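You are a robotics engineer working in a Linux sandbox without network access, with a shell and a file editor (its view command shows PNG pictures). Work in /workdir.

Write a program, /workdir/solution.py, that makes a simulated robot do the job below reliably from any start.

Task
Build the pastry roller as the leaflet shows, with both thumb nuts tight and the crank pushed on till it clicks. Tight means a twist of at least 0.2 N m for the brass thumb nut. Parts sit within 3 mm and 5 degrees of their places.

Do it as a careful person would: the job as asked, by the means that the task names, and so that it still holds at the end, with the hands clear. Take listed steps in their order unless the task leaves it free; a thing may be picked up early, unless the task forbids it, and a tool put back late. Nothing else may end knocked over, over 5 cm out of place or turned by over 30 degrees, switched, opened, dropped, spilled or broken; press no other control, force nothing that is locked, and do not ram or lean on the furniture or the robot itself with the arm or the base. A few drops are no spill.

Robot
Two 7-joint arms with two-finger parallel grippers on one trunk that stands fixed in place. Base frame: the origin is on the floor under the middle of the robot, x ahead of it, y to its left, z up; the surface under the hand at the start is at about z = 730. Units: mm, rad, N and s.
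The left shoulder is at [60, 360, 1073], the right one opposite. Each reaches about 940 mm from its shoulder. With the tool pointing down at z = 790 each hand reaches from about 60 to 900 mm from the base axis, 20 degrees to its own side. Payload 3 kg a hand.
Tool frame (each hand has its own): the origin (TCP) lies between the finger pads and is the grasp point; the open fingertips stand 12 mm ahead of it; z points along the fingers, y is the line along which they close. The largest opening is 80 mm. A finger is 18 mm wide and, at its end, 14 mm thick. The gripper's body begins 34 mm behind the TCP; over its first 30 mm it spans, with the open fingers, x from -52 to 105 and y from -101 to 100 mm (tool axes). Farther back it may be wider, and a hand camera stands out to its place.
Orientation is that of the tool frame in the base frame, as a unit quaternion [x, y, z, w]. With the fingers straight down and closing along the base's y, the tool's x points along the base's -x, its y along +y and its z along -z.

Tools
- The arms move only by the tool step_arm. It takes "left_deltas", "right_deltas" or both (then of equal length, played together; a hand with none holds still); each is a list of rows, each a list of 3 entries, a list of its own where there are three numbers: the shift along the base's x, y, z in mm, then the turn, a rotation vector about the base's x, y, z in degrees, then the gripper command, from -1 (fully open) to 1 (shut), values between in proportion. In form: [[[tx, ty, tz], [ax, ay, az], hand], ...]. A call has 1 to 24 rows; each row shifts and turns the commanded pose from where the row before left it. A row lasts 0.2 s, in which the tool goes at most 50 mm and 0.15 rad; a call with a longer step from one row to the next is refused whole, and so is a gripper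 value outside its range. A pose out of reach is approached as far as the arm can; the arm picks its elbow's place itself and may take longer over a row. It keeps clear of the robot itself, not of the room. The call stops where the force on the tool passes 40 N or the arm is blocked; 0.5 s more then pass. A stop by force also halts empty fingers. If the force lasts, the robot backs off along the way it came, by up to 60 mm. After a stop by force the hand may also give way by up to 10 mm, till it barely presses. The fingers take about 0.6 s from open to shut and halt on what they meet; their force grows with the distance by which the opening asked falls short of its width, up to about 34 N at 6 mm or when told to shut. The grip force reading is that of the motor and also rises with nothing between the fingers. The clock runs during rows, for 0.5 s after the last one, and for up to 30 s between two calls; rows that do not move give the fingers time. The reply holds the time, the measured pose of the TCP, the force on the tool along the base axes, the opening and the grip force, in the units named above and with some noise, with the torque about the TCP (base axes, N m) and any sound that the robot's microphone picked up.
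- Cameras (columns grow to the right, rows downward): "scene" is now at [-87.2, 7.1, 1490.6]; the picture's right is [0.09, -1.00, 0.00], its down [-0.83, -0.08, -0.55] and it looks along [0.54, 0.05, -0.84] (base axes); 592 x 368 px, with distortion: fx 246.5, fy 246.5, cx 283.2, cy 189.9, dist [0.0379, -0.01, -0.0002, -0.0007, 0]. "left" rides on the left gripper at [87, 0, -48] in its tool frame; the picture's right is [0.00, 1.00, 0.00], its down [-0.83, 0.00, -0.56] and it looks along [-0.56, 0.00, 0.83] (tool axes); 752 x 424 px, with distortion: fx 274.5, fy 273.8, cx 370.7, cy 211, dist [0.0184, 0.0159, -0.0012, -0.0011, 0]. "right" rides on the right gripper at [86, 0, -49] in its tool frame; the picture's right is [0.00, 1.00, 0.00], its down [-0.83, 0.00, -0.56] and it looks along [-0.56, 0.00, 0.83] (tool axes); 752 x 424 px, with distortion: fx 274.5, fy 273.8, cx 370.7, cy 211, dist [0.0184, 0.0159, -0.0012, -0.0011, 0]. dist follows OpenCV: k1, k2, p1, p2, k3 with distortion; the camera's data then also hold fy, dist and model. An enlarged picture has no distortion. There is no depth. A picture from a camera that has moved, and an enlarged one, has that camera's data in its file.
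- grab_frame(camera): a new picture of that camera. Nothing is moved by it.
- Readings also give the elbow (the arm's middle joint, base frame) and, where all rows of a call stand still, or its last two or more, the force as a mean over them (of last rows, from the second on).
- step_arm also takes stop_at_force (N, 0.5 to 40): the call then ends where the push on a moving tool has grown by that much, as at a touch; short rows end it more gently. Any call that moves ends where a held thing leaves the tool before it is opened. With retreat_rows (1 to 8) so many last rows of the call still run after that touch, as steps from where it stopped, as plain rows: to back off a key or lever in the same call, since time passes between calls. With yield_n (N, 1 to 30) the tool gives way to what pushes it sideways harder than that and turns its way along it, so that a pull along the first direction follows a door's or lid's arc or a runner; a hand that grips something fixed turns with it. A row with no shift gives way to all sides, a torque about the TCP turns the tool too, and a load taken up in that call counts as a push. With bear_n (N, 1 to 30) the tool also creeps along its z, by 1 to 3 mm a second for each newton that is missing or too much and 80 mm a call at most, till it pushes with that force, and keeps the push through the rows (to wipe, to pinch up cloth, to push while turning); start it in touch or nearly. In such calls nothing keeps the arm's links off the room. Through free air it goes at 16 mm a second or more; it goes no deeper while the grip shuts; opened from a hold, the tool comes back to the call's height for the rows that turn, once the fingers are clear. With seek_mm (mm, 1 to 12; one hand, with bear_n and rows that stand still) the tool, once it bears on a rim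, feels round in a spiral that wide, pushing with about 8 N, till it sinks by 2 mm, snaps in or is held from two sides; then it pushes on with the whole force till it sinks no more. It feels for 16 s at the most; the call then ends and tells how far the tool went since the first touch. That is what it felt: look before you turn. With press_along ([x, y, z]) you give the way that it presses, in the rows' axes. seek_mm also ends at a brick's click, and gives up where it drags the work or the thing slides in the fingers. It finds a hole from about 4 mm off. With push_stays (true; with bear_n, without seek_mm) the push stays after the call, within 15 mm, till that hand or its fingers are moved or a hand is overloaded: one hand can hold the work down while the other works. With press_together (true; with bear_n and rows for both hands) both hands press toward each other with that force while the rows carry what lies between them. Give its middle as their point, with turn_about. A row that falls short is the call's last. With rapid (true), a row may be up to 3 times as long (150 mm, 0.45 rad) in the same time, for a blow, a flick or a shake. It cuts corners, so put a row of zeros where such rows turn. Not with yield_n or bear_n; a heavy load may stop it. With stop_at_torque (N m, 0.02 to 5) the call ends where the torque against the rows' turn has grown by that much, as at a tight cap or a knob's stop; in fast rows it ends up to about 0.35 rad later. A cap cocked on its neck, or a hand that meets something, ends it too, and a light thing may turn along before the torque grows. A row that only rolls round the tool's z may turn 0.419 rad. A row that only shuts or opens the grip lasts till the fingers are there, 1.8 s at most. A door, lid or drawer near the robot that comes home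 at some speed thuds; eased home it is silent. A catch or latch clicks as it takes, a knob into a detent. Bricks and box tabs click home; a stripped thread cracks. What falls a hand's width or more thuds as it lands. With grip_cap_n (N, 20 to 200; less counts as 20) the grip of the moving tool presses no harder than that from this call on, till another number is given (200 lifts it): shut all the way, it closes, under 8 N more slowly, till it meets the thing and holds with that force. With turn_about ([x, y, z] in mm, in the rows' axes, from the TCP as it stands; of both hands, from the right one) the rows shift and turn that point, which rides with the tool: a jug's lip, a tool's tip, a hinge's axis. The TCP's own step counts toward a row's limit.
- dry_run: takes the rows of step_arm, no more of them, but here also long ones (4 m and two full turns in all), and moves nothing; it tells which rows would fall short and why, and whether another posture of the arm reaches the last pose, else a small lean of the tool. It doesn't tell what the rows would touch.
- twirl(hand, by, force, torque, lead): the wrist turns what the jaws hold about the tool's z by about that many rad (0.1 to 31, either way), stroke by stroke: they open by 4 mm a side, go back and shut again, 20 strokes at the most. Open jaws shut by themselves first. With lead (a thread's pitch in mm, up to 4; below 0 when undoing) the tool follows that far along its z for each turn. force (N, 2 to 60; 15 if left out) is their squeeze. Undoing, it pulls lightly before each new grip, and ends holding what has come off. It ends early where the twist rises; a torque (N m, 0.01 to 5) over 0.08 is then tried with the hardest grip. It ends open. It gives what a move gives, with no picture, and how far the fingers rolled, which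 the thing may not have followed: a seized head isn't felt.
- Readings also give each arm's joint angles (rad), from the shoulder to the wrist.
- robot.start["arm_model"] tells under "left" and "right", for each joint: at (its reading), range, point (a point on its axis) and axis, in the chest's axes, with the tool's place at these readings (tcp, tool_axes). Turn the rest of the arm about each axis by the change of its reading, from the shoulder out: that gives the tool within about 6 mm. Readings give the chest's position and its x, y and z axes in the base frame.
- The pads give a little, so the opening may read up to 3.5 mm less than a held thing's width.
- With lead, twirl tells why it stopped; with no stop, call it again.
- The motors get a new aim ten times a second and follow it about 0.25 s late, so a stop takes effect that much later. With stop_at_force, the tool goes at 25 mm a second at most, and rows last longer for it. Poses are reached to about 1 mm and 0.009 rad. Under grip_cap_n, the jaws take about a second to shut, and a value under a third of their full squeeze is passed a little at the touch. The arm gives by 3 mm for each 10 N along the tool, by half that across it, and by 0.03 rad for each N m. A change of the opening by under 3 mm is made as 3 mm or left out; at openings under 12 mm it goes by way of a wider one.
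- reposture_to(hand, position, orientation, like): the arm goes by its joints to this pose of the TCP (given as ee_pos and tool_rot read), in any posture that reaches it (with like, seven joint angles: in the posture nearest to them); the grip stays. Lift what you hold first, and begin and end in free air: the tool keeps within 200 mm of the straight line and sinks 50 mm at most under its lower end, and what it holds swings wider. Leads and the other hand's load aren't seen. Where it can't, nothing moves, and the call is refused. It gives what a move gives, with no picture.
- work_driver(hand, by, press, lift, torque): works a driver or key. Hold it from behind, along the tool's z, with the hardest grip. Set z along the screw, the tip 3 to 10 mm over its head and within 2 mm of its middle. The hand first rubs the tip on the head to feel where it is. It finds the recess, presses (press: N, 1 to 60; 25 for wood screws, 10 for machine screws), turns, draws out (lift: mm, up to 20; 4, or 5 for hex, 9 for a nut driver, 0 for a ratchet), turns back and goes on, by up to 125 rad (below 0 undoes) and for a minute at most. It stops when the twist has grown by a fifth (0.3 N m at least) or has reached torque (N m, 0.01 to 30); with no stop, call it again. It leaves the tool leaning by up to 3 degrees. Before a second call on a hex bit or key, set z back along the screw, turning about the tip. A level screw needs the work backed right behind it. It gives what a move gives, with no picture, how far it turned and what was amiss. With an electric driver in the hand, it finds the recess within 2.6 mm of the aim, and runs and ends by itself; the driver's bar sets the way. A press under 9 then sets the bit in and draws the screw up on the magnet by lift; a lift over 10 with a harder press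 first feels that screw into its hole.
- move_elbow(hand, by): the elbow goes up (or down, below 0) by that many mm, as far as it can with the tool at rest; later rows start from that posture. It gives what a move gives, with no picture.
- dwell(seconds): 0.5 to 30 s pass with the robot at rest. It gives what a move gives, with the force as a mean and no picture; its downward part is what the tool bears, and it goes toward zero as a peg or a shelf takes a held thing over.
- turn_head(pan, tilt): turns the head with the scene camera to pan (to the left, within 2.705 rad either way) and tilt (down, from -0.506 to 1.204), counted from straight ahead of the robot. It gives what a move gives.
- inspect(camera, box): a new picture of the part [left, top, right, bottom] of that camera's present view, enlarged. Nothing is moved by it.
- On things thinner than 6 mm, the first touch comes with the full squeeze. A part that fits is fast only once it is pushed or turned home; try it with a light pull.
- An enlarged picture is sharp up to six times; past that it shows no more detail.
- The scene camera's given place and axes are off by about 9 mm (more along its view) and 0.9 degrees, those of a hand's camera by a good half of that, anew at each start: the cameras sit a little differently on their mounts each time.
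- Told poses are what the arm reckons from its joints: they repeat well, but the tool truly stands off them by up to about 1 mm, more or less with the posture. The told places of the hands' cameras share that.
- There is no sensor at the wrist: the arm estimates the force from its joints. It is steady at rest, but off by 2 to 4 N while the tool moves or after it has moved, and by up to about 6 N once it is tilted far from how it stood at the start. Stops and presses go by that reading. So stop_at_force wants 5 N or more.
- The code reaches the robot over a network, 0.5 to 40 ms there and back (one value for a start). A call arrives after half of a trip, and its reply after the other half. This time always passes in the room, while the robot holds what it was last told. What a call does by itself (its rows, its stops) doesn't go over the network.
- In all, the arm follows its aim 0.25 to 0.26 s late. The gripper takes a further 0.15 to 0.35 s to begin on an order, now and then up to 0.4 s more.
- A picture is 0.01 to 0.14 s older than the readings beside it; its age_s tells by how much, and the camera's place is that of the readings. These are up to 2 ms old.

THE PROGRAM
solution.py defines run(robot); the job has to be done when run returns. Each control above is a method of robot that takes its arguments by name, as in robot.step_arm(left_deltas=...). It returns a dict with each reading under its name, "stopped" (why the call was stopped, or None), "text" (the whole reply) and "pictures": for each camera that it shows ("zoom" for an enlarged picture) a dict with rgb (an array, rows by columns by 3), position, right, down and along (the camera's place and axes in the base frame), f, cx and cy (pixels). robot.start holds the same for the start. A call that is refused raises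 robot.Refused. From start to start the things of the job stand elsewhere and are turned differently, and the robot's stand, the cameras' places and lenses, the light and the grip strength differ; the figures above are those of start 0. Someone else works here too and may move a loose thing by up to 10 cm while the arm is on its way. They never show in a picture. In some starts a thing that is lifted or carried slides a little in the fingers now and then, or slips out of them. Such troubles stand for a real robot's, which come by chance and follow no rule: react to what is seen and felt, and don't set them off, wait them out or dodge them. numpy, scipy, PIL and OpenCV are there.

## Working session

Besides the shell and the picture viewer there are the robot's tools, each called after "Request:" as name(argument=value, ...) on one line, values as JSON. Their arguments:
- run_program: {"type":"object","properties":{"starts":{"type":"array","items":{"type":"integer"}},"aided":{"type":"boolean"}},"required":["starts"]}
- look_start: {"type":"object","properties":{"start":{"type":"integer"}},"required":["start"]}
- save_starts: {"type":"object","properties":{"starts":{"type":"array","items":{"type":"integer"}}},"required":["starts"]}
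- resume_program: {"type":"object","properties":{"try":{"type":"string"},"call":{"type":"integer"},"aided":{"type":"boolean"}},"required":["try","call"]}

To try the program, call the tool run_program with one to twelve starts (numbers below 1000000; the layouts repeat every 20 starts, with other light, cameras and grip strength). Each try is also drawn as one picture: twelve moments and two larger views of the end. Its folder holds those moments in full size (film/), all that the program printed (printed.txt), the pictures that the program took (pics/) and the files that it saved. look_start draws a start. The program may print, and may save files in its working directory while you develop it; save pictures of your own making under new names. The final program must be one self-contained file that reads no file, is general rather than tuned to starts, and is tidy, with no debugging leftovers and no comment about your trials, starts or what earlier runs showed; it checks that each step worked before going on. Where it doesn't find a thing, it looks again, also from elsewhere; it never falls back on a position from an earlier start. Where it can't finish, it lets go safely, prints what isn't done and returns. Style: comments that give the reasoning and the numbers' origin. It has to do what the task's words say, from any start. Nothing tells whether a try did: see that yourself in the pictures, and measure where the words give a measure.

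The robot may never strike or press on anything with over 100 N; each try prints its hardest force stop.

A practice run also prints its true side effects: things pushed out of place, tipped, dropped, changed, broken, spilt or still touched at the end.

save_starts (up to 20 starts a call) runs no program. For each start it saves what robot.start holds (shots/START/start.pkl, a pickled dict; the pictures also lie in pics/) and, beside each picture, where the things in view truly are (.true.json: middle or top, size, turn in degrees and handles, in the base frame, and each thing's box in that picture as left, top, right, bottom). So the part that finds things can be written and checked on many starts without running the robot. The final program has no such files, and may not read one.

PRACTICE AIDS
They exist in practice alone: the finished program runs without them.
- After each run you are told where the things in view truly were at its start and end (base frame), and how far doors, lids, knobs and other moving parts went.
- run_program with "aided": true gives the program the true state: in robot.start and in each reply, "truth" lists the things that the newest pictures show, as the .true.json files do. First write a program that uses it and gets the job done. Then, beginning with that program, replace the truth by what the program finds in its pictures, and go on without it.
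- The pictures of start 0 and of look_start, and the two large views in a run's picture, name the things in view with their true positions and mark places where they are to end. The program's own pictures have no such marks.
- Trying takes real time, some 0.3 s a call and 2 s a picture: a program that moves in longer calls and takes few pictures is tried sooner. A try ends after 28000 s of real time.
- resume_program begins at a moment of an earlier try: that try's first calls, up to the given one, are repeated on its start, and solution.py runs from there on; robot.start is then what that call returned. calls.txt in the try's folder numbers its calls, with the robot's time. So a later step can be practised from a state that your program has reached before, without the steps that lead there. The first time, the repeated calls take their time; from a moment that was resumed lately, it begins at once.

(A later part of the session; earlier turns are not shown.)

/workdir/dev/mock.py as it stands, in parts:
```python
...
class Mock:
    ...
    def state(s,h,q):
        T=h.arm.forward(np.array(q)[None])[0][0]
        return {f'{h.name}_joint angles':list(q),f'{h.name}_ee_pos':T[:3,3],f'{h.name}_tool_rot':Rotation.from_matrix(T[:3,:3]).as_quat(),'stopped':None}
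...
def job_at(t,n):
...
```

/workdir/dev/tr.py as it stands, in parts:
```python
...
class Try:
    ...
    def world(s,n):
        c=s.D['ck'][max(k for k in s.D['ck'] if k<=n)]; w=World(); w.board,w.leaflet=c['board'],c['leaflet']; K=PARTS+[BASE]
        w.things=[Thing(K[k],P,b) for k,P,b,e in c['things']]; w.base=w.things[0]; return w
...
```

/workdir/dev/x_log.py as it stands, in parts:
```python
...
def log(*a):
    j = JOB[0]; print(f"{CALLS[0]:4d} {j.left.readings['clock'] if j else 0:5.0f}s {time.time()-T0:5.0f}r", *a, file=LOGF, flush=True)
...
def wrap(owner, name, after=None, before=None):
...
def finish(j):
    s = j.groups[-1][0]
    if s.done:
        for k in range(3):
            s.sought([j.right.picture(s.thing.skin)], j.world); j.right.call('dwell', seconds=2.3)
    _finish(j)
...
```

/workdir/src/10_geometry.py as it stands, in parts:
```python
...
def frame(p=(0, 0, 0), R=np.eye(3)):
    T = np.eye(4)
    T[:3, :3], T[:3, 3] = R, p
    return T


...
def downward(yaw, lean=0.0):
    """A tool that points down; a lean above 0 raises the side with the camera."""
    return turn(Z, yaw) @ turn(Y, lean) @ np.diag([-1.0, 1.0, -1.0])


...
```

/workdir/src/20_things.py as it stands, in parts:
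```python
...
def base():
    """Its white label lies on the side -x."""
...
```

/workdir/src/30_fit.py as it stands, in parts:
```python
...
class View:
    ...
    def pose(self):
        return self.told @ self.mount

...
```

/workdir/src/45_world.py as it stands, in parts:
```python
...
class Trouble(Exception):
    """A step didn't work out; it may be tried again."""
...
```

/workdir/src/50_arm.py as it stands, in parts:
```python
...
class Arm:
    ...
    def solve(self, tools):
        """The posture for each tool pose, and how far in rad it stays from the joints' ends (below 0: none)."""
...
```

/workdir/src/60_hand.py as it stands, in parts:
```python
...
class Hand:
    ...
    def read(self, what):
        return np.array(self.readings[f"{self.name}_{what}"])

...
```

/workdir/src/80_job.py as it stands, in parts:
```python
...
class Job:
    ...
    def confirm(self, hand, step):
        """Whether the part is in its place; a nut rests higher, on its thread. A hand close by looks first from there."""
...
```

```bash
cd /workdir && cat dev/x_log.py dev/mk.sh dev/build.py dev/lg.sh dev/mock.py dev/tr.py
```

```text
# ---- development only
import pickle, time, os, sys, traceback
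np.set_printoptions(precision=1, suppress=True, linewidth=220)
LOGF = None; CALLS = [0]; JOB = [None]; T0 = time.time(); DEV = dict(ckpt=None, until=None)
def log(*a):
    j = JOB[0]; print(f"{CALLS[0]:4d} {j.left.readings['clock'] if j else 0:5.0f}s {time.time()-T0:5.0f}r", *a, file=LOGF, flush=True)
def f1(v): return np.round(np.asarray(v, float), 1)
_call = Hand.call
def call(self, control, **a):
    F = self.read('ft_force'); held = self.held; at = self.pose
    try: r = _call(self, control, **a)
    except Slip: CALLS[0] += 1; log('   * SLIP', control, self.name, held.kind.name, 'from', f1(at[:3, 3]), 'at', f1(self.read('ee_pos')), 'w', self.read('width')); raise
    except Trouble: log('   * REFUSED', self.name, np.round(self.read('joint angles'), 2).tolist(), np.round(a.get('like', 0), 2).tolist()); raise
    CALLS[0] += 1
    if r.get('heard') == 'snap': log('   * before snap', f1(F))
    if r.get('stopped') or r.get('heard'): log('   *', control, self.name, (r.get('stopped') or '')[:110], r.get('heard') or '', f1(self.read('ee_pos')), f1(self.read('ft_force')), r.get('fingers rolled', ''))
    elif control == 'twirl': log('   twirl', r.get('fingers rolled'), f1(self.read('ee_pos')), f1(self.read('ft_force')))
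    return r
Hand.call = call
_pic = Hand.picture; VIEWS = {}
def picture(self, points=None):
    v = _pic(self, points); v.n = CALLS[0]
    VIEWS[v.n] = dict(hand=self.name, tool=self.pose, width=float(self.read('width')), mount=self.mount.copy(), truth=self.readings.get('truth'), drawn=[])
    return v
Hand.picture = picture
def remember(views, shape, T):
    name = next((k.name for k in PARTS + [BASE] if k.shape is shape), None)
    for v in views:
        if name and hasattr(v, 'n'): VIEWS[v.n]['drawn'].append((name, T.copy()))
def wrap(owner, name, after=None, before=None):
    f = getattr(owner, name) if owner else globals()[name]
    def g(*a, **k):
        b = before(*a, **k) if before else None
        try: r = f(*a, **k)
        except Trouble as e:
            if not getattr(e, 'seen', 0): e.seen = 1; log('!! TROUBLE in', name, e)
            raise
        if after: after(r, b, *a, **k)
        return r
    if owner: setattr(owner, name, g)
    else: globals()[name] = g
LAST = {}
def _fit(r, b, shape, T, views, *a, **k): LAST['e'] = r[1]; LAST['best'] = max(LAST.get('best', 0), r[1]); LAST['n'] = LAST.get('n', 0) + 1; LAST['v'] = views
wrap(None, 'fit', _fit)
def reset(): LAST.update(best=0, n=0)
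def d6(a, b): g = gap_between(a, b); return f"{f1(g[:3])} {f1(np.degrees(g[3:]))}"
wrap(None, 'calibrate', lambda r, b, *a: log('calibrate', f1(r[0][:3, 3]), f"yaw {heading(r[0][:3,0]):.1f} tilt {angle(r[0][:3,2],Z):.2f} edges {r[1]:.2f}"))
def _loc(r, b, kind, seed, radius, views, *a):
    if radius == 12: remember(views, kind.shape, r[0]); log('  locate', kind.name, f1(r[0][:3, 3]), f"tilt {angle(r[0][:3,2],Z):.0f} edges {r[1]:.2f}", [v.n for v in views])
wrap(None, 'locate', _loc)
wrap(None, 'follow_base', lambda r, b, views, w, *a: (remember(views, BASE.shape, w.base.pose), log('  base', d6(b, w.base.pose), f"edges {LAST['e']:.2f}")), lambda views, w, *a: w.base.pose.copy())
wrap(Hand, 'look_at_load', lambda r, b, h, *a: (remember([r], h.held.kind.shape, h.pose @ h.grip), log('  load', d6(b, h.grip), f"edges {LAST['best']:.2f} fits {LAST['n']} w {h.read('width')}")), lambda h, *a: (reset(), h.grip.copy())[1])
wrap(Step, 'sought', lambda r, b, s, views, w: (remember(views, s.kind.shape, r[0]), log('  sought', s.name, f1(s.miss(r[0], w)), f"edges {r[1]:.2f}", [v.n for v in views], f"hangs {angle(r[0][:3,0],-Z):.1f}" if s.kind is CRANK else '')))
wrap(None, 'plan', lambda r, b, *a: log('plan', r.thing.kind.name, f1(r.thing.place), r.hand.name, f"w {r.grasp.width} lean {lean_of(r.thing.pose @ r.grasp.pose):.0f} cost {r.cost:.1f} ->", r.step.name if r.step else 'ASIDE'))
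wrap(Job, 'survey', lambda r, b, j: log('survey', '; '.join(f"{t.kind.name[:6]} {t.place.round().astype(int)}" + (f" tilt {angle(t.pose[:3,2],Z):.0f}" if t.pose[2,2] < .99 else '') for t in j.world.loose())))
def _tk(r, b, j, way): log('  taken', f"w {way.hand.read('width')} look edges {LAST['e']:.2f}")
wrap(Job, 'take', _tk)
wrap(Job, 'slide_in', lambda r, b, j, h, s, p: log('  slide_in', r, 'miss', f1(s.miss(h.pose @ h.grip, j.world)), 'F', f1(h.read('ft_force'))))
wrap(Job, 'lay_down', lambda r, b, j, h, s: log('  laid', f1(j.world.things[-1].place)))
for _n in ('examine', 'seat', 'confirm', 'tighten', 'click_on', 'press', 'get_bearings'): wrap(Job, _n)
def snapshot(j):
    w = j.world; K = PARTS + [BASE]
    return dict(board=w.board, leaflet=w.leaflet, things=[(K.index(t.kind), t.pose, t.built, t.examined) for t in w.things], surveys=j.surveys,
                steps=[[(s.done, w.things.index(s.thing) if s.thing in w.things else None) for s in g] for g in j.groups],
                hands=[dict(mount=h.mount.copy(), aim=h.aim, opening=h.opening, camera=h.camera, failed=list(h.shunned), q=h.read('joint angles')) for h in j.hands], calls=CALLS[0])
def restore(j, c):
    w = j.world; K = PARTS + [BASE]; w.board, w.leaflet = c['board'], c['leaflet']; w.things = []
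    for k, P, b, e in c['things']: t = Thing(K[k], P, b); t.examined = e; w.things.append(t)
    w.base = w.things[0]; j.surveys = c['surveys']; CALLS[0] = c['calls']
    for g, cg in zip(j.groups, c['steps']):
        for s, (d, i) in zip(g, cg): s.done, s.thing = d, None if i is None else w.things[i]
    for h, ch in zip(j.hands, c['hands']): h.mount[:] = ch['mount']; h.aim, h.opening, h.camera, h.shunned = ch['aim'], ch['opening'], ch['camera'], ch['failed']
CK = {}
class Halt(Exception): pass
def _adv(j, steps):
    CK[CALLS[0]] = snapshot(j); log('== ckpt', steps[0].kind.name)
    if DEV['until'] and steps[0].kind.name == DEV['until']: raise Halt()
wrap(Job, 'advance', None, _adv)
_finish = Job.finish
def finish(j):
    s = j.groups[-1][0]
    if s.done:
        for k in range(3):
            s.sought([j.right.picture(s.thing.skin)], j.world); j.right.call('dwell', seconds=2.3)
    _finish(j)
Job.finish = finish
_run = run
def run(robot):
    global LOGF
    LOGF = open('log.txt', 'w'); init = Job.__init__; start = robot.start
    if DEV['ckpt']:
        D = pickle.load(open(DEV['ckpt'][0], 'rb')); c = D['ck'][DEV['ckpt'][1]]
        class R:
            Refused = robot.Refused; start = {**D['start'], **{k: v for k, v in robot.start.items() if k != 'pictures'}}
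            def __getattr__(s, n): return getattr(robot, n)
        start = D['start']; real = R()
        def init2(self, r):
            init(self, r); restore(self, c); JOB[0] = self
        Job.__init__ = init2; Job.get_bearings = lambda *a: None; Job.rise = lambda *a: None
    else:
        real = robot
        def init2(self, r): init(self, r); JOB[0] = self
        Job.__init__ = init2
    try: _run(real)
    except Halt: print('halted')
    except Exception: log(traceback.format_exc()); raise
    finally:
        log('end'); pickle.dump(dict(ck=CK, views=VIEWS, start=dict(start)), open('dev.pkl', 'wb'))
#!/bin/bash
# mk.sh [run call [until]] : development build, optionally from a checkpoint
cd /workdir; python dev/build.py 99 dev/x_log.py
if [ -n "$1" ]; then d=$(ls -d /workdir/runs/$1* | head -1); echo "DEV['ckpt']=('$d/dev.pkl',$2)" >> solution.py; fi
if [ -n "$3" ]; then echo "DEV['until']='$3'" >> solution.py; fi
import glob,sys
def core(upto='99'):
    return ''.join(open(f).read()+'\n' for f in sorted(glob.glob('/workdir/src/*.py')) if f.split('/')[-1][:2]<=upto)
if __name__=='__main__':
    upto=sys.argv[1] if len(sys.argv)>1 else '99'
    s=core(upto)+''.join(open(f).read() for f in sys.argv[2:])
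    open('/workdir/solution.py','w').write(s.rstrip()+'\n'); compile(s,'solution.py','exec'); print(len(s.splitlines()),'lines')
#!/bin/bash
# short log: lg.sh run [from] [to]
awk -v a=${2:-0} -v b=${3:-99999} '$1+0>=a && $1+0<=b' /workdir/runs/$1*/log.txt | sed -E 's/ +[0-9]+s +[0-9]+r / /; s/the force on the tool changed by as much as was asked; the commanded pose now/FEEL/; s/ block//g; s/bronze seat/bronze/; s/white spacer/white/; s/black cover/black/; s/ +/ /g; s/\[ /[/g; s/ \]/]/g' | cut -c1-${W:-170}
exec(open('/workdir/dev/tr.py').read().split("if __name__")[0])
class Mock:
    """Kinematic stand-in: moves happen at once, pictures are grey."""
    class Refused(Exception): pass
    def __init__(s,start): s.start=start; s.job=None; s.verbose=True
    def state(s,h,q):
        T=h.arm.forward(np.array(q)[None])[0][0]
        return {f'{h.name}_joint angles':list(q),f'{h.name}_ee_pos':T[:3,3],f'{h.name}_tool_rot':Rotation.from_matrix(T[:3,:3]).as_quat(),'stopped':None}
    def reposture_to(s,hand,position,orientation,like):
        h=getattr(s.job,hand); q=np.array(like)
        if s.verbose: print('  repost',hand,np.round(position),q.round(2),'armgap %.0f'%h.arm_gap(span(h.read('joint angles'),q,0.03)).min())
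        return s.state(h,q)
    def inspect(s,camera,box):
        if s.verbose: print('  picture',camera)
        return dict(pictures=dict(zoom=s.start['pictures'][camera]))
def job_at(t,n):
    m=Mock(t.D['start']); j=Job(m); m.job=j; c=t.D['ck'][n]; w=j.world; K=PARTS+[BASE]; w.board,w.leaflet=c['board'],c['leaflet']
    for k,P,b,e in c['things']: x=Thing(K[k],P,b); x.examined=e; w.things.append(x)
    w.base=w.things[0]
    for g,cg in zip(j.groups,c['steps']):
        for s,(d,i) in zip(g,cg): s.done,s.thing=d,None if i is None else w.things[i]
    for h,ch in zip(j.hands,c['hands']):
        h.mount[:]=ch['mount']; h.aim,h.opening=ch['aim'],ch['opening']; h.readings.update(m.state(h,h.arm.solve(h.aim[None])[0][0]))
    return j
import sys,pickle,glob,time,json
sys.path.insert(0,'/workdir/dev')
from build import core
exec(core('99'))
np.set_printoptions(precision=2,suppress=True,linewidth=200)
KINDS={k.name:k for k in PARTS+[BASE]}
class Try:
    def __init__(s,name):
        s.dir=glob.glob(f'/workdir/runs/{name}*')[0]; s.D=pickle.load(open(s.dir+'/dev.pkl','rb')); s.V=s.D['views']
        s.off=0
        fs=sorted(glob.glob(s.dir+'/pics/*_zoom.png'),key=lambda f:int(f.split('/')[-1].split('_')[0])); s.files=dict(zip(sorted(s.V),fs[-len(s.V):]))
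    def view(s,n,mount=None):
        f=s.files[n]; j=json.load(open(f[:-3]+'json')); d=s.V[n]
        j['rgb']=cv2.imread(f)[...,::-1]; j.setdefault('f',j.get('fx'))
        v=View(j,d['mount'].copy() if mount is None else mount,[(Shape(hand_solids(d['width'])[:7],step=50.0),d['tool'])]); v.n=n; v.tool=d['tool']; v.drawn=[(KINDS[k],T) for k,T in d['drawn']]; v.hand=d['hand']
        return v
    def world(s,n):
        c=s.D['ck'][max(k for k in s.D['ck'] if k<=n)]; w=World(); w.board,w.leaflet=c['board'],c['leaflet']; K=PARTS+[BASE]
        w.things=[Thing(K[k],P,b) for k,P,b,e in c['things']]; w.base=w.things[0]; return w
def draw(view,items,up=1,col=(0,0,255)):
    im=cv2.resize(view.rgb.astype(np.uint8),None,fx=up,fy=up,interpolation=cv2.INTER_CUBIC)
    for s,T in items:
        _,uv,_=view.edges_of(s,T,[i for i in items if i[1] is not T])
        for u,v in (uv+.5)*up-.5: cv2.circle(im,(int(u*16),int(v*16)),14,col,-1,cv2.LINE_AA,4)
    return im
def save(ims,cols,out='/tmp/a.png',width=None):
    if width: ims=[cv2.resize(i,(width,round(i.shape[0]*width/i.shape[1])),interpolation=cv2.INTER_AREA) for i in ims]
    h=max(i.shape[0] for i in ims); ims=[np.pad(i,((0,h-i.shape[0]),(0,0),(0,0))) for i in ims]
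    ims=list(ims)+[np.zeros_like(ims[0])]*(-len(ims)%cols)
    cv2.imwrite(out,np.vstack([np.hstack(ims[i:i+cols]) for i in range(0,len(ims),cols)])[...,::-1])
if __name__=='__main__':
    t=Try(sys.argv[1]); ims=[]
    for n in sys.argv[2:]:
        v=t.view(int(n.rstrip('r'))); im=draw(v,[] if n.endswith('r') else [(k.shape,T) for k,T in v.drawn]); cv2.putText(im,n,(5,20),0,0.7,(255,255,0),2); ims.append(im)
    save(ims,2 if len(ims)<=6 else 3,width=752 if len(ims)<=6 else 500)
```

```bash
cd /workdir && export OMP_NUM_THREADS=1 && python - <<'E'
s=open('dev/x_log.py').read()
if 'CRASH' not in s:
    s=s.replace("wrap(Job, 'advance', None, _adv)\n","""wrap(Job, 'advance', None, _adv)
_advance = Job.advance
def advance(j, steps):
    try: _advance(j, steps)
    except (Trouble, Halt): raise
    except Exception: log('CRASH', traceback.format_exc()); raise Trouble('crash')
Job.advance = advance
""")
    open('dev/x_log.py','w').write(s)
E
cat > /tmp/t1.py <<'E'
exec(open('/workdir/dev/mock.py').read())
t=Try('024_start23')
print(sorted(t.D['ck']))
n=sorted(t.D['ck'])[1]
j=job_at(t,n); j.left.robot.verbose=False
st=j.groups[0][1]
for h in j.hands:
    print(j.confirm(h,st))
h=j.right
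T=frame((j.world.base.pose@st.places[0])[:3,3]+130*Z,downward(0))
h.readings.update(h.robot.state(h,h.arm.solve(T[None])[0][0])); h.aim=h.pose
print(j.confirm(h,st))
j.finish()
E
python /tmp/t1.py; bash dev/mk.sh
```

```text
[51, 100, 127, 155, 184, 214, 241, 270, 302, 330, 358, 374, 401, 417]
False
False
False
Not done: left bronze seat block, wooden roller, left white spacer block, right white spacer block, steel roller, left black cover block, right black cover block, top plate, left thumb nut, right thumb nut, crank.
1917 lines
```

Request:
run_program(starts=[60,64,48,49,50,52,57,58,59])

```text
start 60: the program ran to its end; ended at 1622 s after 849 calls; force stops 0; side effects: none; picture: runs/026_start60/film.png
truly, at the start (base frame, mm): bronze seat block middle [572.0, -419.0, 744.0], turned 104.0 degrees; bronze seat block middle [464.0, -395.0, 744.0], turned 107.0 degrees; white spacer block middle [290.0, 104.0, 759.0], turned 147.0 degrees; white spacer block middle [322.0, 1.0, 759.0], turned -59.0 degrees; black cover block middle [262.0, -101.0, 751.0], turned 158.0 degrees; black cover block middle [534.0, -108.0, 751.0], turned -175.0 degrees; wooden roller middle [511.0, 312.0, 758.0], turned 180.0 degrees; steel drive roller middle [421.0, 301.0, 758.0], turned 180.0 degrees; red top plate middle [303.0, 296.0, 750.0], turned 45.0 degrees; brass thumb nut middle [336.0, -110.0, 748.0], turned 73.0 degrees; brass thumb nut middle [529.0, 6.0, 748.0], turned -50.0 degrees; roller crank middle [321.0, -291.0, 749.0], turned 0.0 degrees; roller leaflet middle [696.0, -39.0, 863.0], turned -90.0 degrees; roller base middle [425.0, 57.0, 806.0], turned -90.0 degrees; green prep board middle [395.0, 37.0, 737.0], turned -90.0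 degrees
truly, at the end (base frame, mm): bronze seat block middle [425.0, -14.0, 768.0], turned 90.0 degrees; bronze seat block middle [425.0, 126.0, 768.0], turned 90.0 degrees; white spacer block middle [425.0, 127.0, 803.0], turned 90.0 degrees; white spacer block middle [425.0, -14.0, 803.0], turned -90.0 degrees; black cover block middle [425.0, -13.0, 836.0], turned -90.0 degrees; black cover block middle [425.0, 127.0, 836.0], turned -90.0 degrees; wooden roller middle [425.0, 56.0, 782.0], turned 180.0 degrees; steel drive roller middle [425.0, 45.0, 823.0], turned 180.0 degrees; red top plate middle [424.0, 57.0, 861.0], turned -90.0 degrees; brass thumb nut middle [444.0, -13.0, 865.0], turned 133.0 degrees; brass thumb nut middle [405.0, 127.0, 865.0], turned -84.0 degrees; roller crank middle [498.0, -256.0, 749.0], turned 0.0 degrees
Trying again: the left hand can't back the roller.
Trying again: the left hand can't back the roller.
Trying again: the left hand can't back the roller.
Trying again: the left hand can't back the roller.
Trying again: the left hand can't back the roller.
Trying again: the left hand can't back the roller.
Trying again: the left hand can't back the roller.
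Trying again: the left hand can't back the roller.
Trying again: the left hand can't back the roller.
Trying again: the left hand can't back the roller.
Trying again: the left hand can't back the roller.
Trying again: the left hand can't back the roller.
Trying again: the left hand can't back the roller.
Not done: crank.

start 64: the program ran to its end; ended at 1830 s after 968 calls; force stops 0; side effects: none; picture: runs/026_start64/film.png
truly, at the start (base frame, mm): bronze seat block middle [545.0, -9.0, 752.0], turned 148.0 degrees; bronze seat block middle [579.0, -284.0, 749.0], turned -30.0 degrees; white spacer block middle [241.0, -228.0, 759.0], turned -160.0 degrees; white spacer block middle [400.0, -376.0, 759.0], turned 22.0 degrees; black cover block middle [459.0, -299.0, 751.0], turned 119.0 degrees; black cover block middle [414.0, -219.0, 751.0], turned -79.0 degrees; wooden roller middle [511.0, 262.0, 758.0], turned 180.0 degrees; steel drive roller middle [421.0, 251.0, 758.0], turned 180.0 degrees; red top plate middle [292.0, 174.0, 750.0], turned -19.0 degrees; brass thumb nut middle [357.0, -149.0, 748.0], turned 35.0 degrees; brass thumb nut middle [247.0, -387.0, 748.0], turned -150.0 degrees; roller crank middle [321.0, -341.0, 749.0], turned 0.0 degrees; roller leaflet middle [718.0, 26.0, 863.0], turned -86.0 degrees; roller base middle [425.0, 7.0, 806.0], turned -90.0 degrees; green prep board middle [395.0, -13.0, 737.0], turned -90.0 degrees
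truly, at the end (base frame, mm): bronze seat block middle [416.0, -71.0, 768.0], turned -93.0 degrees; bronze seat block middle [422.0, 68.0, 768.0], turned 88.0 degrees; white spacer block middle [416.0, -71.0, 803.0], turned 87.0 degrees; white spacer block middle [423.0, 69.0, 803.0], turned -92.0 degrees; black cover block middle [423.0, 68.0, 836.0], turned -92.0 degrees; black cover block middle [417.0, -71.0, 836.0], turned -93.0 degrees; wooden roller middle [419.0, -1.0, 782.0], turned 177.0 degrees; steel drive roller middle [419.0, -11.0, 823.0], turned 177.0 degrees; red top plate middle [419.0, -1.0, 861.0], turned -92.0 degrees; brass thumb nut middle [436.0, -72.0, 865.0], turned 67.0 degrees; brass thumb nut middle [403.0, 69.0, 865.0], turned -121.0 degrees; roller crank middle [497.0, -329.0, 749.0], turned 1.0 degrees
Trying again: the bronze seat block has slipped out.
Trying again: the bronze seat block doesn't lie as it did.
Trying again: the right bronze seat block doesn't go in as it is held.
Trying again: the right camera can't get there.
Trying again: the left camera can't get there.
Trying again: the left hand can't back the roller.
Trying again: the left hand can't back the roller.
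Trying again: the left hand can't back the roller.
Trying again: the left hand can't back the roller.
Trying again: the left hand can't back the roller.
Trying again: the left hand can't back the roller.
Trying again: the left hand can't back the roller.
Trying again: the left hand can't back the roller.
Trying again: the left hand can't back the roller.
Trying again: the left hand can't back the roller.
Trying again: the left hand can't back the roller.
Trying again: the left hand can't back the roller.
Trying again: the left hand can't back the roller.
Not done: crank.

start 48: the program ran to its end; ended at 1863 s after 975 calls; force stops 0; side effects: none; picture: runs/026_start48/film.png
truly, at the start (base frame, mm): bronze seat block middle [455.0, -111.0, 752.0], turned -90.0 degrees; bronze seat block middle [357.0, -421.0, 750.0], turned -37.0 degrees; white spacer block middle [547.0, -130.0, 759.0], turned -148.0 degrees; white spacer block middle [552.0, -219.0, 759.0], turned -34.0 degrees; black cover block middle [291.0, -222.0, 751.0], turned -11.0 degrees; black cover block middle [596.0, -43.0, 751.0], turned -171.0 degrees; wooden roller middle [561.0, 262.0, 758.0], turned -180.0 degrees; steel drive roller middle [471.0, 251.0, 758.0], turned 180.0 degrees; red top plate middle [317.0, 188.0, 750.0], turned -61.0 degrees; brass thumb nut middle [534.0, -388.0, 748.0], turned 174.0 degrees; brass thumb nut middle [388.0, -222.0, 748.0], turned 120.0 degrees; roller crank middle [372.0, -341.0, 749.0], turned 0.0 degrees; roller leaflet middle [776.0, 20.0, 863.0], turned -88.0 degrees; roller base middle [475.0, 7.0, 806.0], turned -90.0 degrees; green prep board middle [445.0, -13.0, 737.0], turned -90.0 degrees
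truly, at the end (base frame, mm): bronze seat block middle [474.0, 77.0, 768.0], turned -90.0 degrees; bronze seat block middle [475.0, -63.0, 768.0], turned -90.0 degrees; white spacer block middle [475.0, -63.0, 803.0], turned -90.0 degrees; white spacer block middle [475.0, 77.0, 803.0], turned 90.0 degrees; black cover block middle [475.0, -63.0, 836.0], turned 90.0 degrees; black cover block middle [475.0, 77.0, 836.0], turned 90.0 degrees; wooden roller middle [475.0, 7.0, 782.0], turned -180.0 degrees; steel drive roller middle [475.0, -3.0, 823.0], turned -180.0 degrees; red top plate middle [474.0, 6.0, 861.0], turned -90.0 degrees; brass thumb nut middle [454.0, 77.0, 865.0], turned -113.0 degrees; brass thumb nut middle [495.0, -63.0, 865.0], turned -179.0 degrees; roller crank middle [472.0, -144.0, 749.0], turned 9.0 degrees
Trying again: the top plate has slipped out.
Trying again: the top plate doesn't lie as it did.
Trying again: the top plate isn't where it was.
Trying again: the left hand can't back the roller.
Trying again: the left hand can't back the roller.
Trying again: the left hand can't back the roller.
Trying again: the left hand can't back the roller.
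Trying again: the left hand can't back the roller.
Trying again: the left hand can't back the roller.
Trying again: the crank has slipped out.
Trying again: the crank has slipped out.
Trying again: the left hand can't back the roller.
Trying again: the left hand can't back the roller.
Trying again: the left hand can't back the roller.
Trying again: the left hand can't back the roller.
Trying again: the left hand can't back the roller.
Trying again: the left hand can't back the roller.
Not done: crank.

start 49: the program ran to its end; ended at 1942 s after 1042 calls; force stops 1, the hardest at 40 N; side effects: none; picture: runs/026_start49/film.png
truly, at the start (base frame, mm): bronze seat block middle [564.0, -208.0, 752.0], turned -150.0 degrees; bronze seat block middle [821.0, -264.0, 751.0], turned -131.0 degrees; white spacer block middle [780.0, -40.0, 759.0], turned 76.0 degrees; white spacer block middle [500.0, -122.0, 759.0], turned -156.0 degrees; black cover block middle [677.0, -74.0, 751.0], turned -58.0 degrees; black cover block middle [722.0, -369.0, 750.0], turned 53.0 degrees; wooden roller middle [761.0, 312.0, 758.0], turned 180.0 degrees; steel drive roller middle [671.0, 301.0, 758.0], turned 180.0 degrees; red top plate middle [548.0, 36.0, 750.0], turned -83.0 degrees; brass thumb nut middle [489.0, -297.0, 748.0], turned -92.0 degrees; brass thumb nut middle [836.0, -342.0, 743.0], turned 93.0 degrees; roller crank middle [571.0, -291.0, 749.0], turned 0.0 degrees; roller base middle [675.0, 57.0, 806.0], turned -90.0 degrees; green prep board middle [645.0, 37.0, 737.0], turned -90.0 degrees; roller leaflet middle [965.0, 31.0, 863.0], turned -81.0 degrees
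truly, at the end (base frame, mm): bronze seat block middle [674.0, 127.0, 768.0], turned -90.0 degrees; bronze seat block middle [676.0, -13.0, 768.0], turned -89.0 degrees; white spacer block middle [674.0, 128.0, 803.0], turned 90.0 degrees; white spacer block middle [675.0, -13.0, 803.0], turned 90.0 degrees; black cover block middle [674.0, 128.0, 836.0], turned -89.0 degrees; black cover block middle [675.0, -13.0, 836.0], turned 90.0 degrees; wooden roller middle [675.0, 57.0, 782.0], turned -180.0 degrees; steel drive roller middle [674.0, 48.0, 823.0], turned -180.0 degrees; red top plate middle [674.0, 57.0, 861.0], turned -90.0 degrees; brass thumb nut middle [695.0, -13.0, 865.0], turned -55.0 degrees; brass thumb nut middle [654.0, 127.0, 865.0], turned -118.0 degrees; roller crank middle [596.0, -255.0, 749.0], turned 0.0 degrees
Trying again: the bronze seat block has slipped out.
Trying again: the thumb nut has slipped out.
Trying again: the left hand can't back the roller.
Trying again: the left hand can't back the roller.
Trying again: the left hand can't back the roller.
Trying again: the left hand can't back the roller.
Trying again: the left hand can't back the roller.
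Trying again: the left hand can't back the roller.
Trying again: the left hand can't back the roller.
Trying again: the left hand can't back the roller.
Trying again: the left hand can't back the roller.
Trying again: the left hand can't back the roller.
Trying again: the left hand can't back the roller.
Trying again: the left hand can't back the roller.
Trying again: the left hand can't back the roller.
Trying again: the left hand can't back the roller.
Not done: crank.

start 50: the program ran to its end; ended at 1469 s after 715 calls; force stops 1, the hardest at 40 N; side effects: none; picture: runs/026_start50/film.png
truly, at the start (base frame, mm): bronze seat block middle [469.0, 39.0, 752.0], turned -1.0 degrees; bronze seat block middle [485.0, -211.0, 752.0], turned -67.0 degrees; white spacer block middle [655.0, -200.0, 759.0], turned -4.0 degrees; white spacer block middle [398.0, -231.0, 759.0], turned 98.0 degrees; black cover block middle [563.0, -107.0, 751.0], turned -102.0 degrees; black cover block middle [575.0, -309.0, 751.0], turned 101.0 degrees; wooden roller middle [661.0, 312.0, 758.0], turned 180.0 degrees; steel drive roller middle [571.0, 301.0, 758.0], turned 180.0 degrees; red top plate middle [389.0, 179.0, 750.0], turned -80.0 degrees; brass thumb nut middle [391.0, -317.0, 748.0], turned 11.0 degrees; brass thumb nut middle [357.0, -171.0, 743.0], turned -90.0 degrees; roller crank middle [471.0, -291.0, 749.0], turned 0.0 degrees; roller base middle [575.0, 57.0, 806.0], turned -90.0 degrees; green prep board middle [545.0, 37.0, 737.0], turned -90.0 degrees; roller leaflet middle [863.0, 130.0, 863.0], turned -90.0 degrees
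truly, at the end (base frame, mm): bronze seat block middle [574.0, 127.0, 768.0], turned 90.0 degrees; bronze seat block middle [575.0, -14.0, 768.0], turned 91.0 degrees; white spacer block middle [575.0, -14.0, 803.0], turned 90.0 degrees; white spacer block middle [574.0, 126.0, 803.0], turned -90.0 degrees; black cover block middle [574.0, 126.0, 836.0], turned -90.0 degrees; black cover block middle [575.0, -14.0, 836.0], turned -90.0 degrees; wooden roller middle [575.0, 56.0, 782.0], turned -180.0 degrees; steel drive roller middle [575.0, 45.0, 823.0], turned -180.0 degrees; red top plate middle [574.0, 56.0, 861.0], turned -90.0 degrees; brass thumb nut middle [554.0, 127.0, 865.0], turned -72.0 degrees; brass thumb nut middle [594.0, -13.0, 865.0], turned -96.0 degrees; roller crank middle [575.0, -65.0, 797.0], turned 177.0 degrees
Trying again: the left hand can't back the roller.
Trying again: the left hand can't back the roller.
Trying again: the left hand can't back the roller.
Trying again: the left hand can't back the roller.
Trying again: the left hand can't back the roller.
Trying again: the left hand can't back the roller.
Trying again: stopped in row 1 (right hand): the force on the tool passed its limit at 40 N (the readings are from after the stop); the commanded pose is now the measured one.
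The pastry roller is built.

start 52: the program ran to its end; ended at 1640 s after 876 calls; force stops 0; side effects: none; picture: runs/026_start52/film.png
truly, at the start (base frame, mm): bronze seat block middle [456.0, -246.0, 752.0], turned -101.0 degrees; bronze seat block middle [287.0, -116.0, 752.0], turned 82.0 degrees; white spacer block middle [513.0, -409.0, 751.0], turned 88.0 degrees; white spacer block middle [266.0, -50.0, 759.0], turned -164.0 degrees; black cover block middle [361.0, -161.0, 751.0], turned 111.0 degrees; black cover block middle [204.0, -121.0, 739.0], turned 173.0 degrees; wooden roller middle [511.0, 312.0, 758.0], turned 180.0 degrees; steel drive roller middle [421.0, 301.0, 758.0], turned 180.0 degrees; red top plate middle [253.0, 223.0, 750.0], turned -101.0 degrees; brass thumb nut middle [241.0, -227.0, 748.0], turned 170.0 degrees; brass thumb nut middle [530.0, -36.0, 748.0], turned -135.0 degrees; roller crank middle [321.0, -291.0, 749.0], turned 0.0 degrees; roller base middle [425.0, 57.0, 806.0], turned -90.0 degrees; roller leaflet middle [714.0, 22.0, 863.0], turned -93.0 degrees; green prep board middle [395.0, 37.0, 737.0], turned -90.0 degrees
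truly, at the end (base frame, mm): bronze seat block middle [424.0, 127.0, 768.0], turned 91.0 degrees; bronze seat block middle [425.0, -13.0, 768.0], turned 90.0 degrees; white spacer block middle [425.0, 127.0, 803.0], turned 90.0 degrees; white spacer block middle [425.0, -13.0, 803.0], turned -90.0 degrees; black cover block middle [424.0, -13.0, 836.0], turned -90.0 degrees; black cover block middle [425.0, 127.0, 836.0], turned 90.0 degrees; wooden roller middle [425.0, 57.0, 782.0], turned -180.0 degrees; steel drive roller middle [425.0, 47.0, 823.0], turned -180.0 degrees; red top plate middle [424.0, 57.0, 861.0], turned -90.0 degrees; brass thumb nut middle [445.0, -13.0, 865.0], turned 102.0 degrees; brass thumb nut middle [405.0, 127.0, 865.0], turned -125.0 degrees; roller crank middle [496.0, -255.0, 749.0], turned 1.0 degrees
Trying again: the left hand can't back the roller.
Trying again: the left hand can't back the roller.
Trying again: the left hand can't back the roller.
Trying again: the left hand can't back the roller.
Trying again: the left hand can't back the roller.
Trying again: the left hand can't back the roller.
Trying again: the left hand can't back the roller.
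Trying again: the left hand can't back the roller.
Trying again: the left hand can't back the roller.
Trying again: the left hand can't back the roller.
Trying again: the left hand can't back the roller.
Trying again: the left hand can't back the roller.
Trying again: the left hand can't back the roller.
Not done: crank.

start 57: the program ran to its end; ended at 1636 s after 860 calls; force stops 0; side effects: none; picture: runs/026_start57/film.png
truly, at the start (base frame, mm): bronze seat block middle [234.0, -308.0, 752.0], turned -27.0 degrees; bronze seat block middle [513.0, -168.0, 752.0], turned 106.0 degrees; white spacer block middle [383.0, -480.0, 756.0], turned -48.0 degrees; white spacer block middle [522.0, -81.0, 759.0], turned 180.0 degrees; black cover block middle [506.0, -253.0, 751.0], turned 73.0 degrees; black cover block middle [429.0, -184.0, 751.0], turned 5.0 degrees; wooden roller middle [511.0, 212.0, 758.0], turned 180.0 degrees; steel drive roller middle [421.0, 201.0, 758.0], turned 180.0 degrees; red top plate middle [299.0, 253.0, 750.0], turned 165.0 degrees; brass thumb nut middle [346.0, -261.0, 748.0], turned -85.0 degrees; brass thumb nut middle [559.0, -356.0, 748.0], turned -66.0 degrees; roller crank middle [321.0, -391.0, 749.0], turned 0.0 degrees; roller base middle [425.0, -43.0, 806.0], turned -90.0 degrees; green prep board middle [395.0, -63.0, 737.0], turned -90.0 degrees; roller leaflet middle [721.0, -20.0, 863.0], turned -80.0 degrees
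truly, at the end (base frame, mm): bronze seat block middle [425.0, -113.0, 768.0], turned -90.0 degrees; bronze seat block middle [424.0, 27.0, 768.0], turned 90.0 degrees; white spacer block middle [424.0, 27.0, 803.0], turned 91.0 degrees; white spacer block middle [425.0, -113.0, 803.0], turned 90.0 degrees; black cover block middle [424.0, 27.0, 836.0], turned 90.0 degrees; black cover block middle [425.0, -113.0, 836.0], turned 90.0 degrees; wooden roller middle [425.0, -43.0, 782.0], turned -180.0 degrees; steel drive roller middle [424.0, -53.0, 823.0], turned -179.0 degrees; red top plate middle [424.0, -42.0, 861.0], turned -89.0 degrees; brass thumb nut middle [445.0, -113.0, 865.0], turned -85.0 degrees; brass thumb nut middle [404.0, 27.0, 865.0], turned -149.0 degrees; roller crank middle [507.0, -342.0, 749.0], turned 20.0 degrees
Trying again: the right camera can't get there.
Trying again: the left camera can't get there.
Trying again: the left hand can't back the roller.
Trying again: the left hand can't back the roller.
Trying again: the left hand can't back the roller.
Trying again: the left hand can't back the roller.
Trying again: the left hand can't back the roller.
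Trying again: the left hand can't back the roller.
Trying again: the left hand can't back the roller.
Trying again: the left hand can't back the roller.
Trying again: the left hand can't back the roller.
Trying again: the left hand can't back the roller.
Trying again: the left hand can't back the roller.
Trying again: the left hand can't back the roller.
Not done: crank.

start 58: the program ran to its end; ended at 1592 s after 875 calls; force stops 0; side effects: none; picture: runs/026_start58/film.png
truly, at the start (base frame, mm): bronze seat block middle [316.0, 67.0, 752.0], turned 82.0 degrees; bronze seat block middle [627.0, -237.0, 750.0], turned 103.0 degrees; white spacer block middle [569.0, -223.0, 759.0], turned 1.0 degrees; white spacer block middle [389.0, -56.0, 759.0], turned 10.0 degrees; black cover block middle [283.0, -270.0, 751.0], turned 156.0 degrees; black cover block middle [589.0, -103.0, 751.0], turned 71.0 degrees; wooden roller middle [561.0, 312.0, 758.0], turned 180.0 degrees; steel drive roller middle [471.0, 301.0, 758.0], turned 180.0 degrees; red top plate middle [367.0, 380.0, 750.0], turned 108.0 degrees; brass thumb nut middle [634.0, -342.0, 743.0], turned -92.0 degrees; brass thumb nut middle [437.0, -337.0, 748.0], turned 95.0 degrees; roller crank middle [371.0, -291.0, 749.0], turned 0.0 degrees; roller leaflet middle [749.0, 86.0, 863.0], turned -93.0 degrees; roller base middle [475.0, 57.0, 806.0], turned -90.0 degrees; green prep board middle [445.0, 37.0, 737.0], turned -90.0 degrees
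truly, at the end (base frame, mm): bronze seat block middle [475.0, -14.0, 768.0], turned -90.0 degrees; bronze seat block middle [476.0, 127.0, 768.0], turned -90.0 degrees; white spacer block middle [475.0, -13.0, 803.0], turned 90.0 degrees; white spacer block middle [476.0, 127.0, 803.0], turned 89.0 degrees; black cover block middle [476.0, 127.0, 836.0], turned 90.0 degrees; black cover block middle [475.0, -13.0, 836.0], turned -90.0 degrees; wooden roller middle [476.0, 57.0, 782.0], turned 180.0 degrees; steel drive roller middle [475.0, 46.0, 823.0], turned 180.0 degrees; red top plate middle [475.0, 57.0, 861.0], turned 90.0 degrees; brass thumb nut middle [455.0, 127.0, 865.0], turned 54.0 degrees; brass thumb nut middle [495.0, -13.0, 865.0], turned -124.0 degrees; roller crank middle [545.0, -256.0, 749.0], turned 1.0 degrees
Trying again: the right camera can't get there.
Trying again: the left hand can't back the roller.
Trying again: the left hand can't back the roller.
Trying again: the crank doesn't lie as it did.
Trying again: the crank isn't where it was.
Trying again: the left hand can't back the roller.
Trying again: the left hand can't back the roller.
Trying again: the left hand can't back the roller.
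Trying again: the left hand can't back the roller.
Trying again: the left hand can't back the roller.
Trying again: the left hand can't back the roller.
Trying again: the left hand can't back the roller.
Trying again: the left hand can't back the roller.
Trying again: the left hand can't back the roller.
Trying again: the left hand can't back the roller.
Not done: crank.

start 59: the program ran to its end; ended at 1762 s after 894 calls; force stops 0; side effects: none; picture: runs/026_start59/film.png
truly, at the start (base frame, mm): bronze seat block middle [482.0, -76.0, 752.0], turned -139.0 degrees; bronze seat block middle [526.0, -446.0, 739.0], turned -66.0 degrees; white spacer block middle [412.0, -263.0, 756.0], turned -135.0 degrees; white spacer block middle [722.0, -391.0, 759.0], turned -79.0 degrees; black cover block middle [432.0, -158.0, 751.0], turned 18.0 degrees; black cover block middle [726.0, -196.0, 751.0], turned -118.0 degrees; wooden roller middle [711.0, 262.0, 758.0], turned 180.0 degrees; steel drive roller middle [621.0, 251.0, 758.0], turned 180.0 degrees; red top plate middle [422.0, 264.0, 750.0], turned 93.0 degrees; brass thumb nut middle [561.0, -143.0, 748.0], turned 144.0 degrees; brass thumb nut middle [600.0, -344.0, 748.0], turned -26.0 degrees; roller crank middle [521.0, -341.0, 749.0], turned 0.0 degrees; roller base middle [625.0, 7.0, 806.0], turned -90.0 degrees; green prep board middle [595.0, -13.0, 737.0], turned -90.0 degrees
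truly, at the end (base frame, mm): bronze seat block middle [625.0, -63.0, 768.0], turned 90.0 degrees; bronze seat block middle [624.0, 76.0, 768.0], turned -90.0 degrees; white spacer block middle [625.0, 77.0, 803.0], turned -90.0 degrees; white spacer block middle [626.0, -64.0, 803.0], turned -90.0 degrees; black cover block middle [625.0, -63.0, 836.0], turned -90.0 degrees; black cover block middle [625.0, 77.0, 836.0], turned -90.0 degrees; wooden roller middle [625.0, 7.0, 782.0], turned -180.0 degrees; steel drive roller middle [625.0, -3.0, 823.0], turned 180.0 degrees; red top plate middle [625.0, 8.0, 861.0], turned 91.0 degrees; brass thumb nut middle [604.0, 77.0, 865.0], turned 126.0 degrees; brass thumb nut middle [645.0, -63.0, 865.0], turned 75.0 degrees; roller crank middle [546.0, -304.0, 749.0], turned 1.0 degrees
Trying again: the left hand can't back the roller.
Trying again: the left hand can't back the roller.
Trying again: the left hand can't back the roller.
Trying again: the left hand can't back the roller.
Trying again: the crank doesn't lie as it did.
Trying again: the crank isn't where it was.
Trying again: the left hand can't back the roller.
Trying again: the left hand can't back the roller.
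Trying again: the left hand can't back the roller.
Trying again: the left hand can't back the roller.
Trying again: the left hand can't back the roller.
Trying again: the left hand can't back the roller.
Trying again: the left hand can't back the roller.
Trying again: the left hand can't back the roller.
Not done: crank.
```

```bash
cd /workdir && for r in 026_start50 026_start60; do echo "#### $r"; n=$(grep -n "ckpt crank" runs/$r/log.txt | head -1 | awk '{print $2}'); bash dev/lg.sh $r $n | grep -v ckpt | (head -22; echo ...; tail -25); done
```

```text
#### 026_start50
 449 plan crank [444.2 -259.1 749.6] right w 22 lean 15 cost 2.2 -> crank
 453 locate crank [444.6 -258.6 749.9] tilt 0 edges 0.58 [451, 453]
 453 plan crank [444.6 -258.6 749.9] right w 22 lean 15 cost 2.1 -> crank
 462 taken w 20.9 look edges 0.67
 466 load [0.7 -0.8 0.1] [-0.4 -1.6 -0.1] edges 0.59 fits 1 w 20.9
 467 base [-1.1 1.6 -0.8] [0.5 0.7 0.3] edges 0.61
 470 load [-0.3 -0. -0.5] [0.1 -0.1 0.3] edges 0.60 fits 1 w 20.9
 470 slide_in True miss [2.9 0.6 0.7] F [1.2 -1. 3.5]
 470 !! TROUBLE in click_on the left hand can't back the roller
 476 * step_arm right stopped in row 11 (right hand): FEEL [490. -226. 757.1] [0.1 1.4 1.] 
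 478 laid [490.8 -220.5 749.]
 478 plan crank [490.8 -220.5 749.] right w 22 lean 15 cost 2.1 -> crank
 484 locate crank [490. -222.8 749.] tilt 0 edges 0.61 [481, 484]
 484 plan crank [490. -222.8 749.] right w 22 lean 15 cost 2.1 -> crank
 492 taken w 21.3 look edges 0.66
 496 load [1.5 -0.5 -1.3] [-0.5 -0.5 -0.3] edges 0.58 fits 1 w 21.3
 497 base [-0.3 0.3 0.2] [0. -0.1 0.2] edges 0.60
 500 load [-0.7 -0.1 0.5] [0. -1.4 0.4] edges 0.60 fits 1 w 21.3
 500 slide_in True miss [2.6 1.3 1.2] F [-1.4 -2.2 0.7]
 500 !! TROUBLE in click_on the left hand can't back the roller
 509 laid [491.2 -221. 749.]
 509 plan crank [491.2 -221. 749.] right w 22 lean 15 cost 2.1 -> crank
...
rom after the [489.7 -230. 756.8] [-0.6 0.9 1.9] 
 640 !! TROUBLE in take stopped in row 1 (right hand): the force on the tool passed its limit at 40 N (the readings are from after the stop); the commanded pose is now th
 643 plan crank [489.7 -224.2 749.8] right w 22 lean 20 cost 5.1 -> crank
 647 locate crank [489.5 -223.8 750.2] tilt 0 edges 0.58 [645, 647]
 647 plan crank [489.5 -223.8 750.2] right w 22 lean 20 cost 5.1 -> crank
 656 taken w 21.3 look edges 0.67
 660 load [0.1 -0.6 -0.2] [-0.2 0.1 0.1] edges 0.59 fits 1 w 21.3
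 661 base [0.4 -1.3 0.5] [-0.1 0.2 -0.5] edges 0.65
 664 load [-0.2 -0. -0.2] [0.1 0.1 0.2] edges 0.62 fits 1 w 21.3
 664 slide_in True miss [1.5 0.3 0.2] F [1.1 -1.1 0.8]
 692 * before snap [0. 11.7 -1.3]
 692 * step_arm left snap [575.3 151.1 833.1] [0.2 14.6 -0.9] 
 706 sought crank [2.4 0.7 0.2] edges 0.59 [706] hangs 0.2
 707 sought crank [2.2 0.5 0.4] edges 0.36 [707] hangs 169.0
 709 sought crank [2.3 0.5 0.4] edges 0.36 [709] hangs 168.9
 711 sought crank [2.3 0.4 0.3] edges 0.35 [711] hangs 169.7
 715 end
#### 026_start60
 417 plan crank [294.8 -259.8 748.6] left w 7 lean 0 cost 2.9 -> ASIDE
 425 locate crank [295.3 -260.6 749.] tilt 0 edges 0.66 [421, 425]
 425 plan crank [295.3 -260.6 749.] left w 7 lean 0 cost 2.8 -> ASIDE
 434 taken w 6.2 look edges 0.62
 440 laid [471.4 -221. 749.]
 440 plan crank [471.4 -221. 749.] right w 22 lean 15 cost 2.2 -> crank
 447 locate crank [471.6 -220.7 748.9] tilt 0 edges 0.56 [445, 447]
 447 plan crank [471.6 -220.7 748.9] right w 22 lean 15 cost 2.2 -> crank
 456 taken w 21.2 look edges 0.63
 461 load [1.1 -0.3 -0.1] [-0.1 0.1 -0.3] edges 0.58 fits 1 w 21.2
 462 base [-0.8 -0.1 0.1] [0.2 0.1 0.4] edges 0.56
 465 load [0.1 -0.1 0.] [-0.1 0. 0.5] edges 0.59 fits 1 w 21.2
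 465 slide_in True miss [1.5 0.2 0.7] F [-1.1 -3.2 2.1]
 465 !! TROUBLE in click_on the left hand can't back the roller
 471 * step_arm right stopped in row 11 (right hand): FEEL [471.2 -225.7 756.4] [-0.4 -2.5 4.9] 
 473 laid [471.6 -220.6 749.]
 473 plan crank [471.6 -220.6 749.] right w 22 lean 15 cost 2.2 -> crank
 479 locate crank [470.7 -221.8 749.2] tilt 0 edges 0.61 [476, 479]
 479 plan crank [470.7 -221.8 749.2] right w 22 lean 15 cost 2.1 -> crank
 487 taken w 21.2 look edges 0.63
 492 load [1.4 -0.4 0.] [-0.3 0.1 0.1] edges 0.58 fits 1 w 21.2
 493 base [0.1 -0.7 0.1] [0. 0.1 -0.2] edges 0.60
...
60 [820, 822]
 822 plan crank [471. -221.8 748.3] right w 22 lean 15 cost 2.5 -> crank
 830 taken w 21.2 look edges 0.63
 835 load [0.1 -0.4 -0.1] [-0.4 -0.2 0.] edges 0.58 fits 1 w 21.2
 836 base [-0.1 0.8 -0.2] [0.1 -0.1 0.1] edges 0.55
 839 load [0.4 0.1 -0.1] [-0.2 0.4 0.3] edges 0.59 fits 1 w 21.2
 839 slide_in True miss [1.8 0.5 0.7] F [-2.2 -5.8 0.1]
 839 !! TROUBLE in click_on the left hand can't back the roller
 847 laid [471.2 -220.8 749.]
 849 end
```

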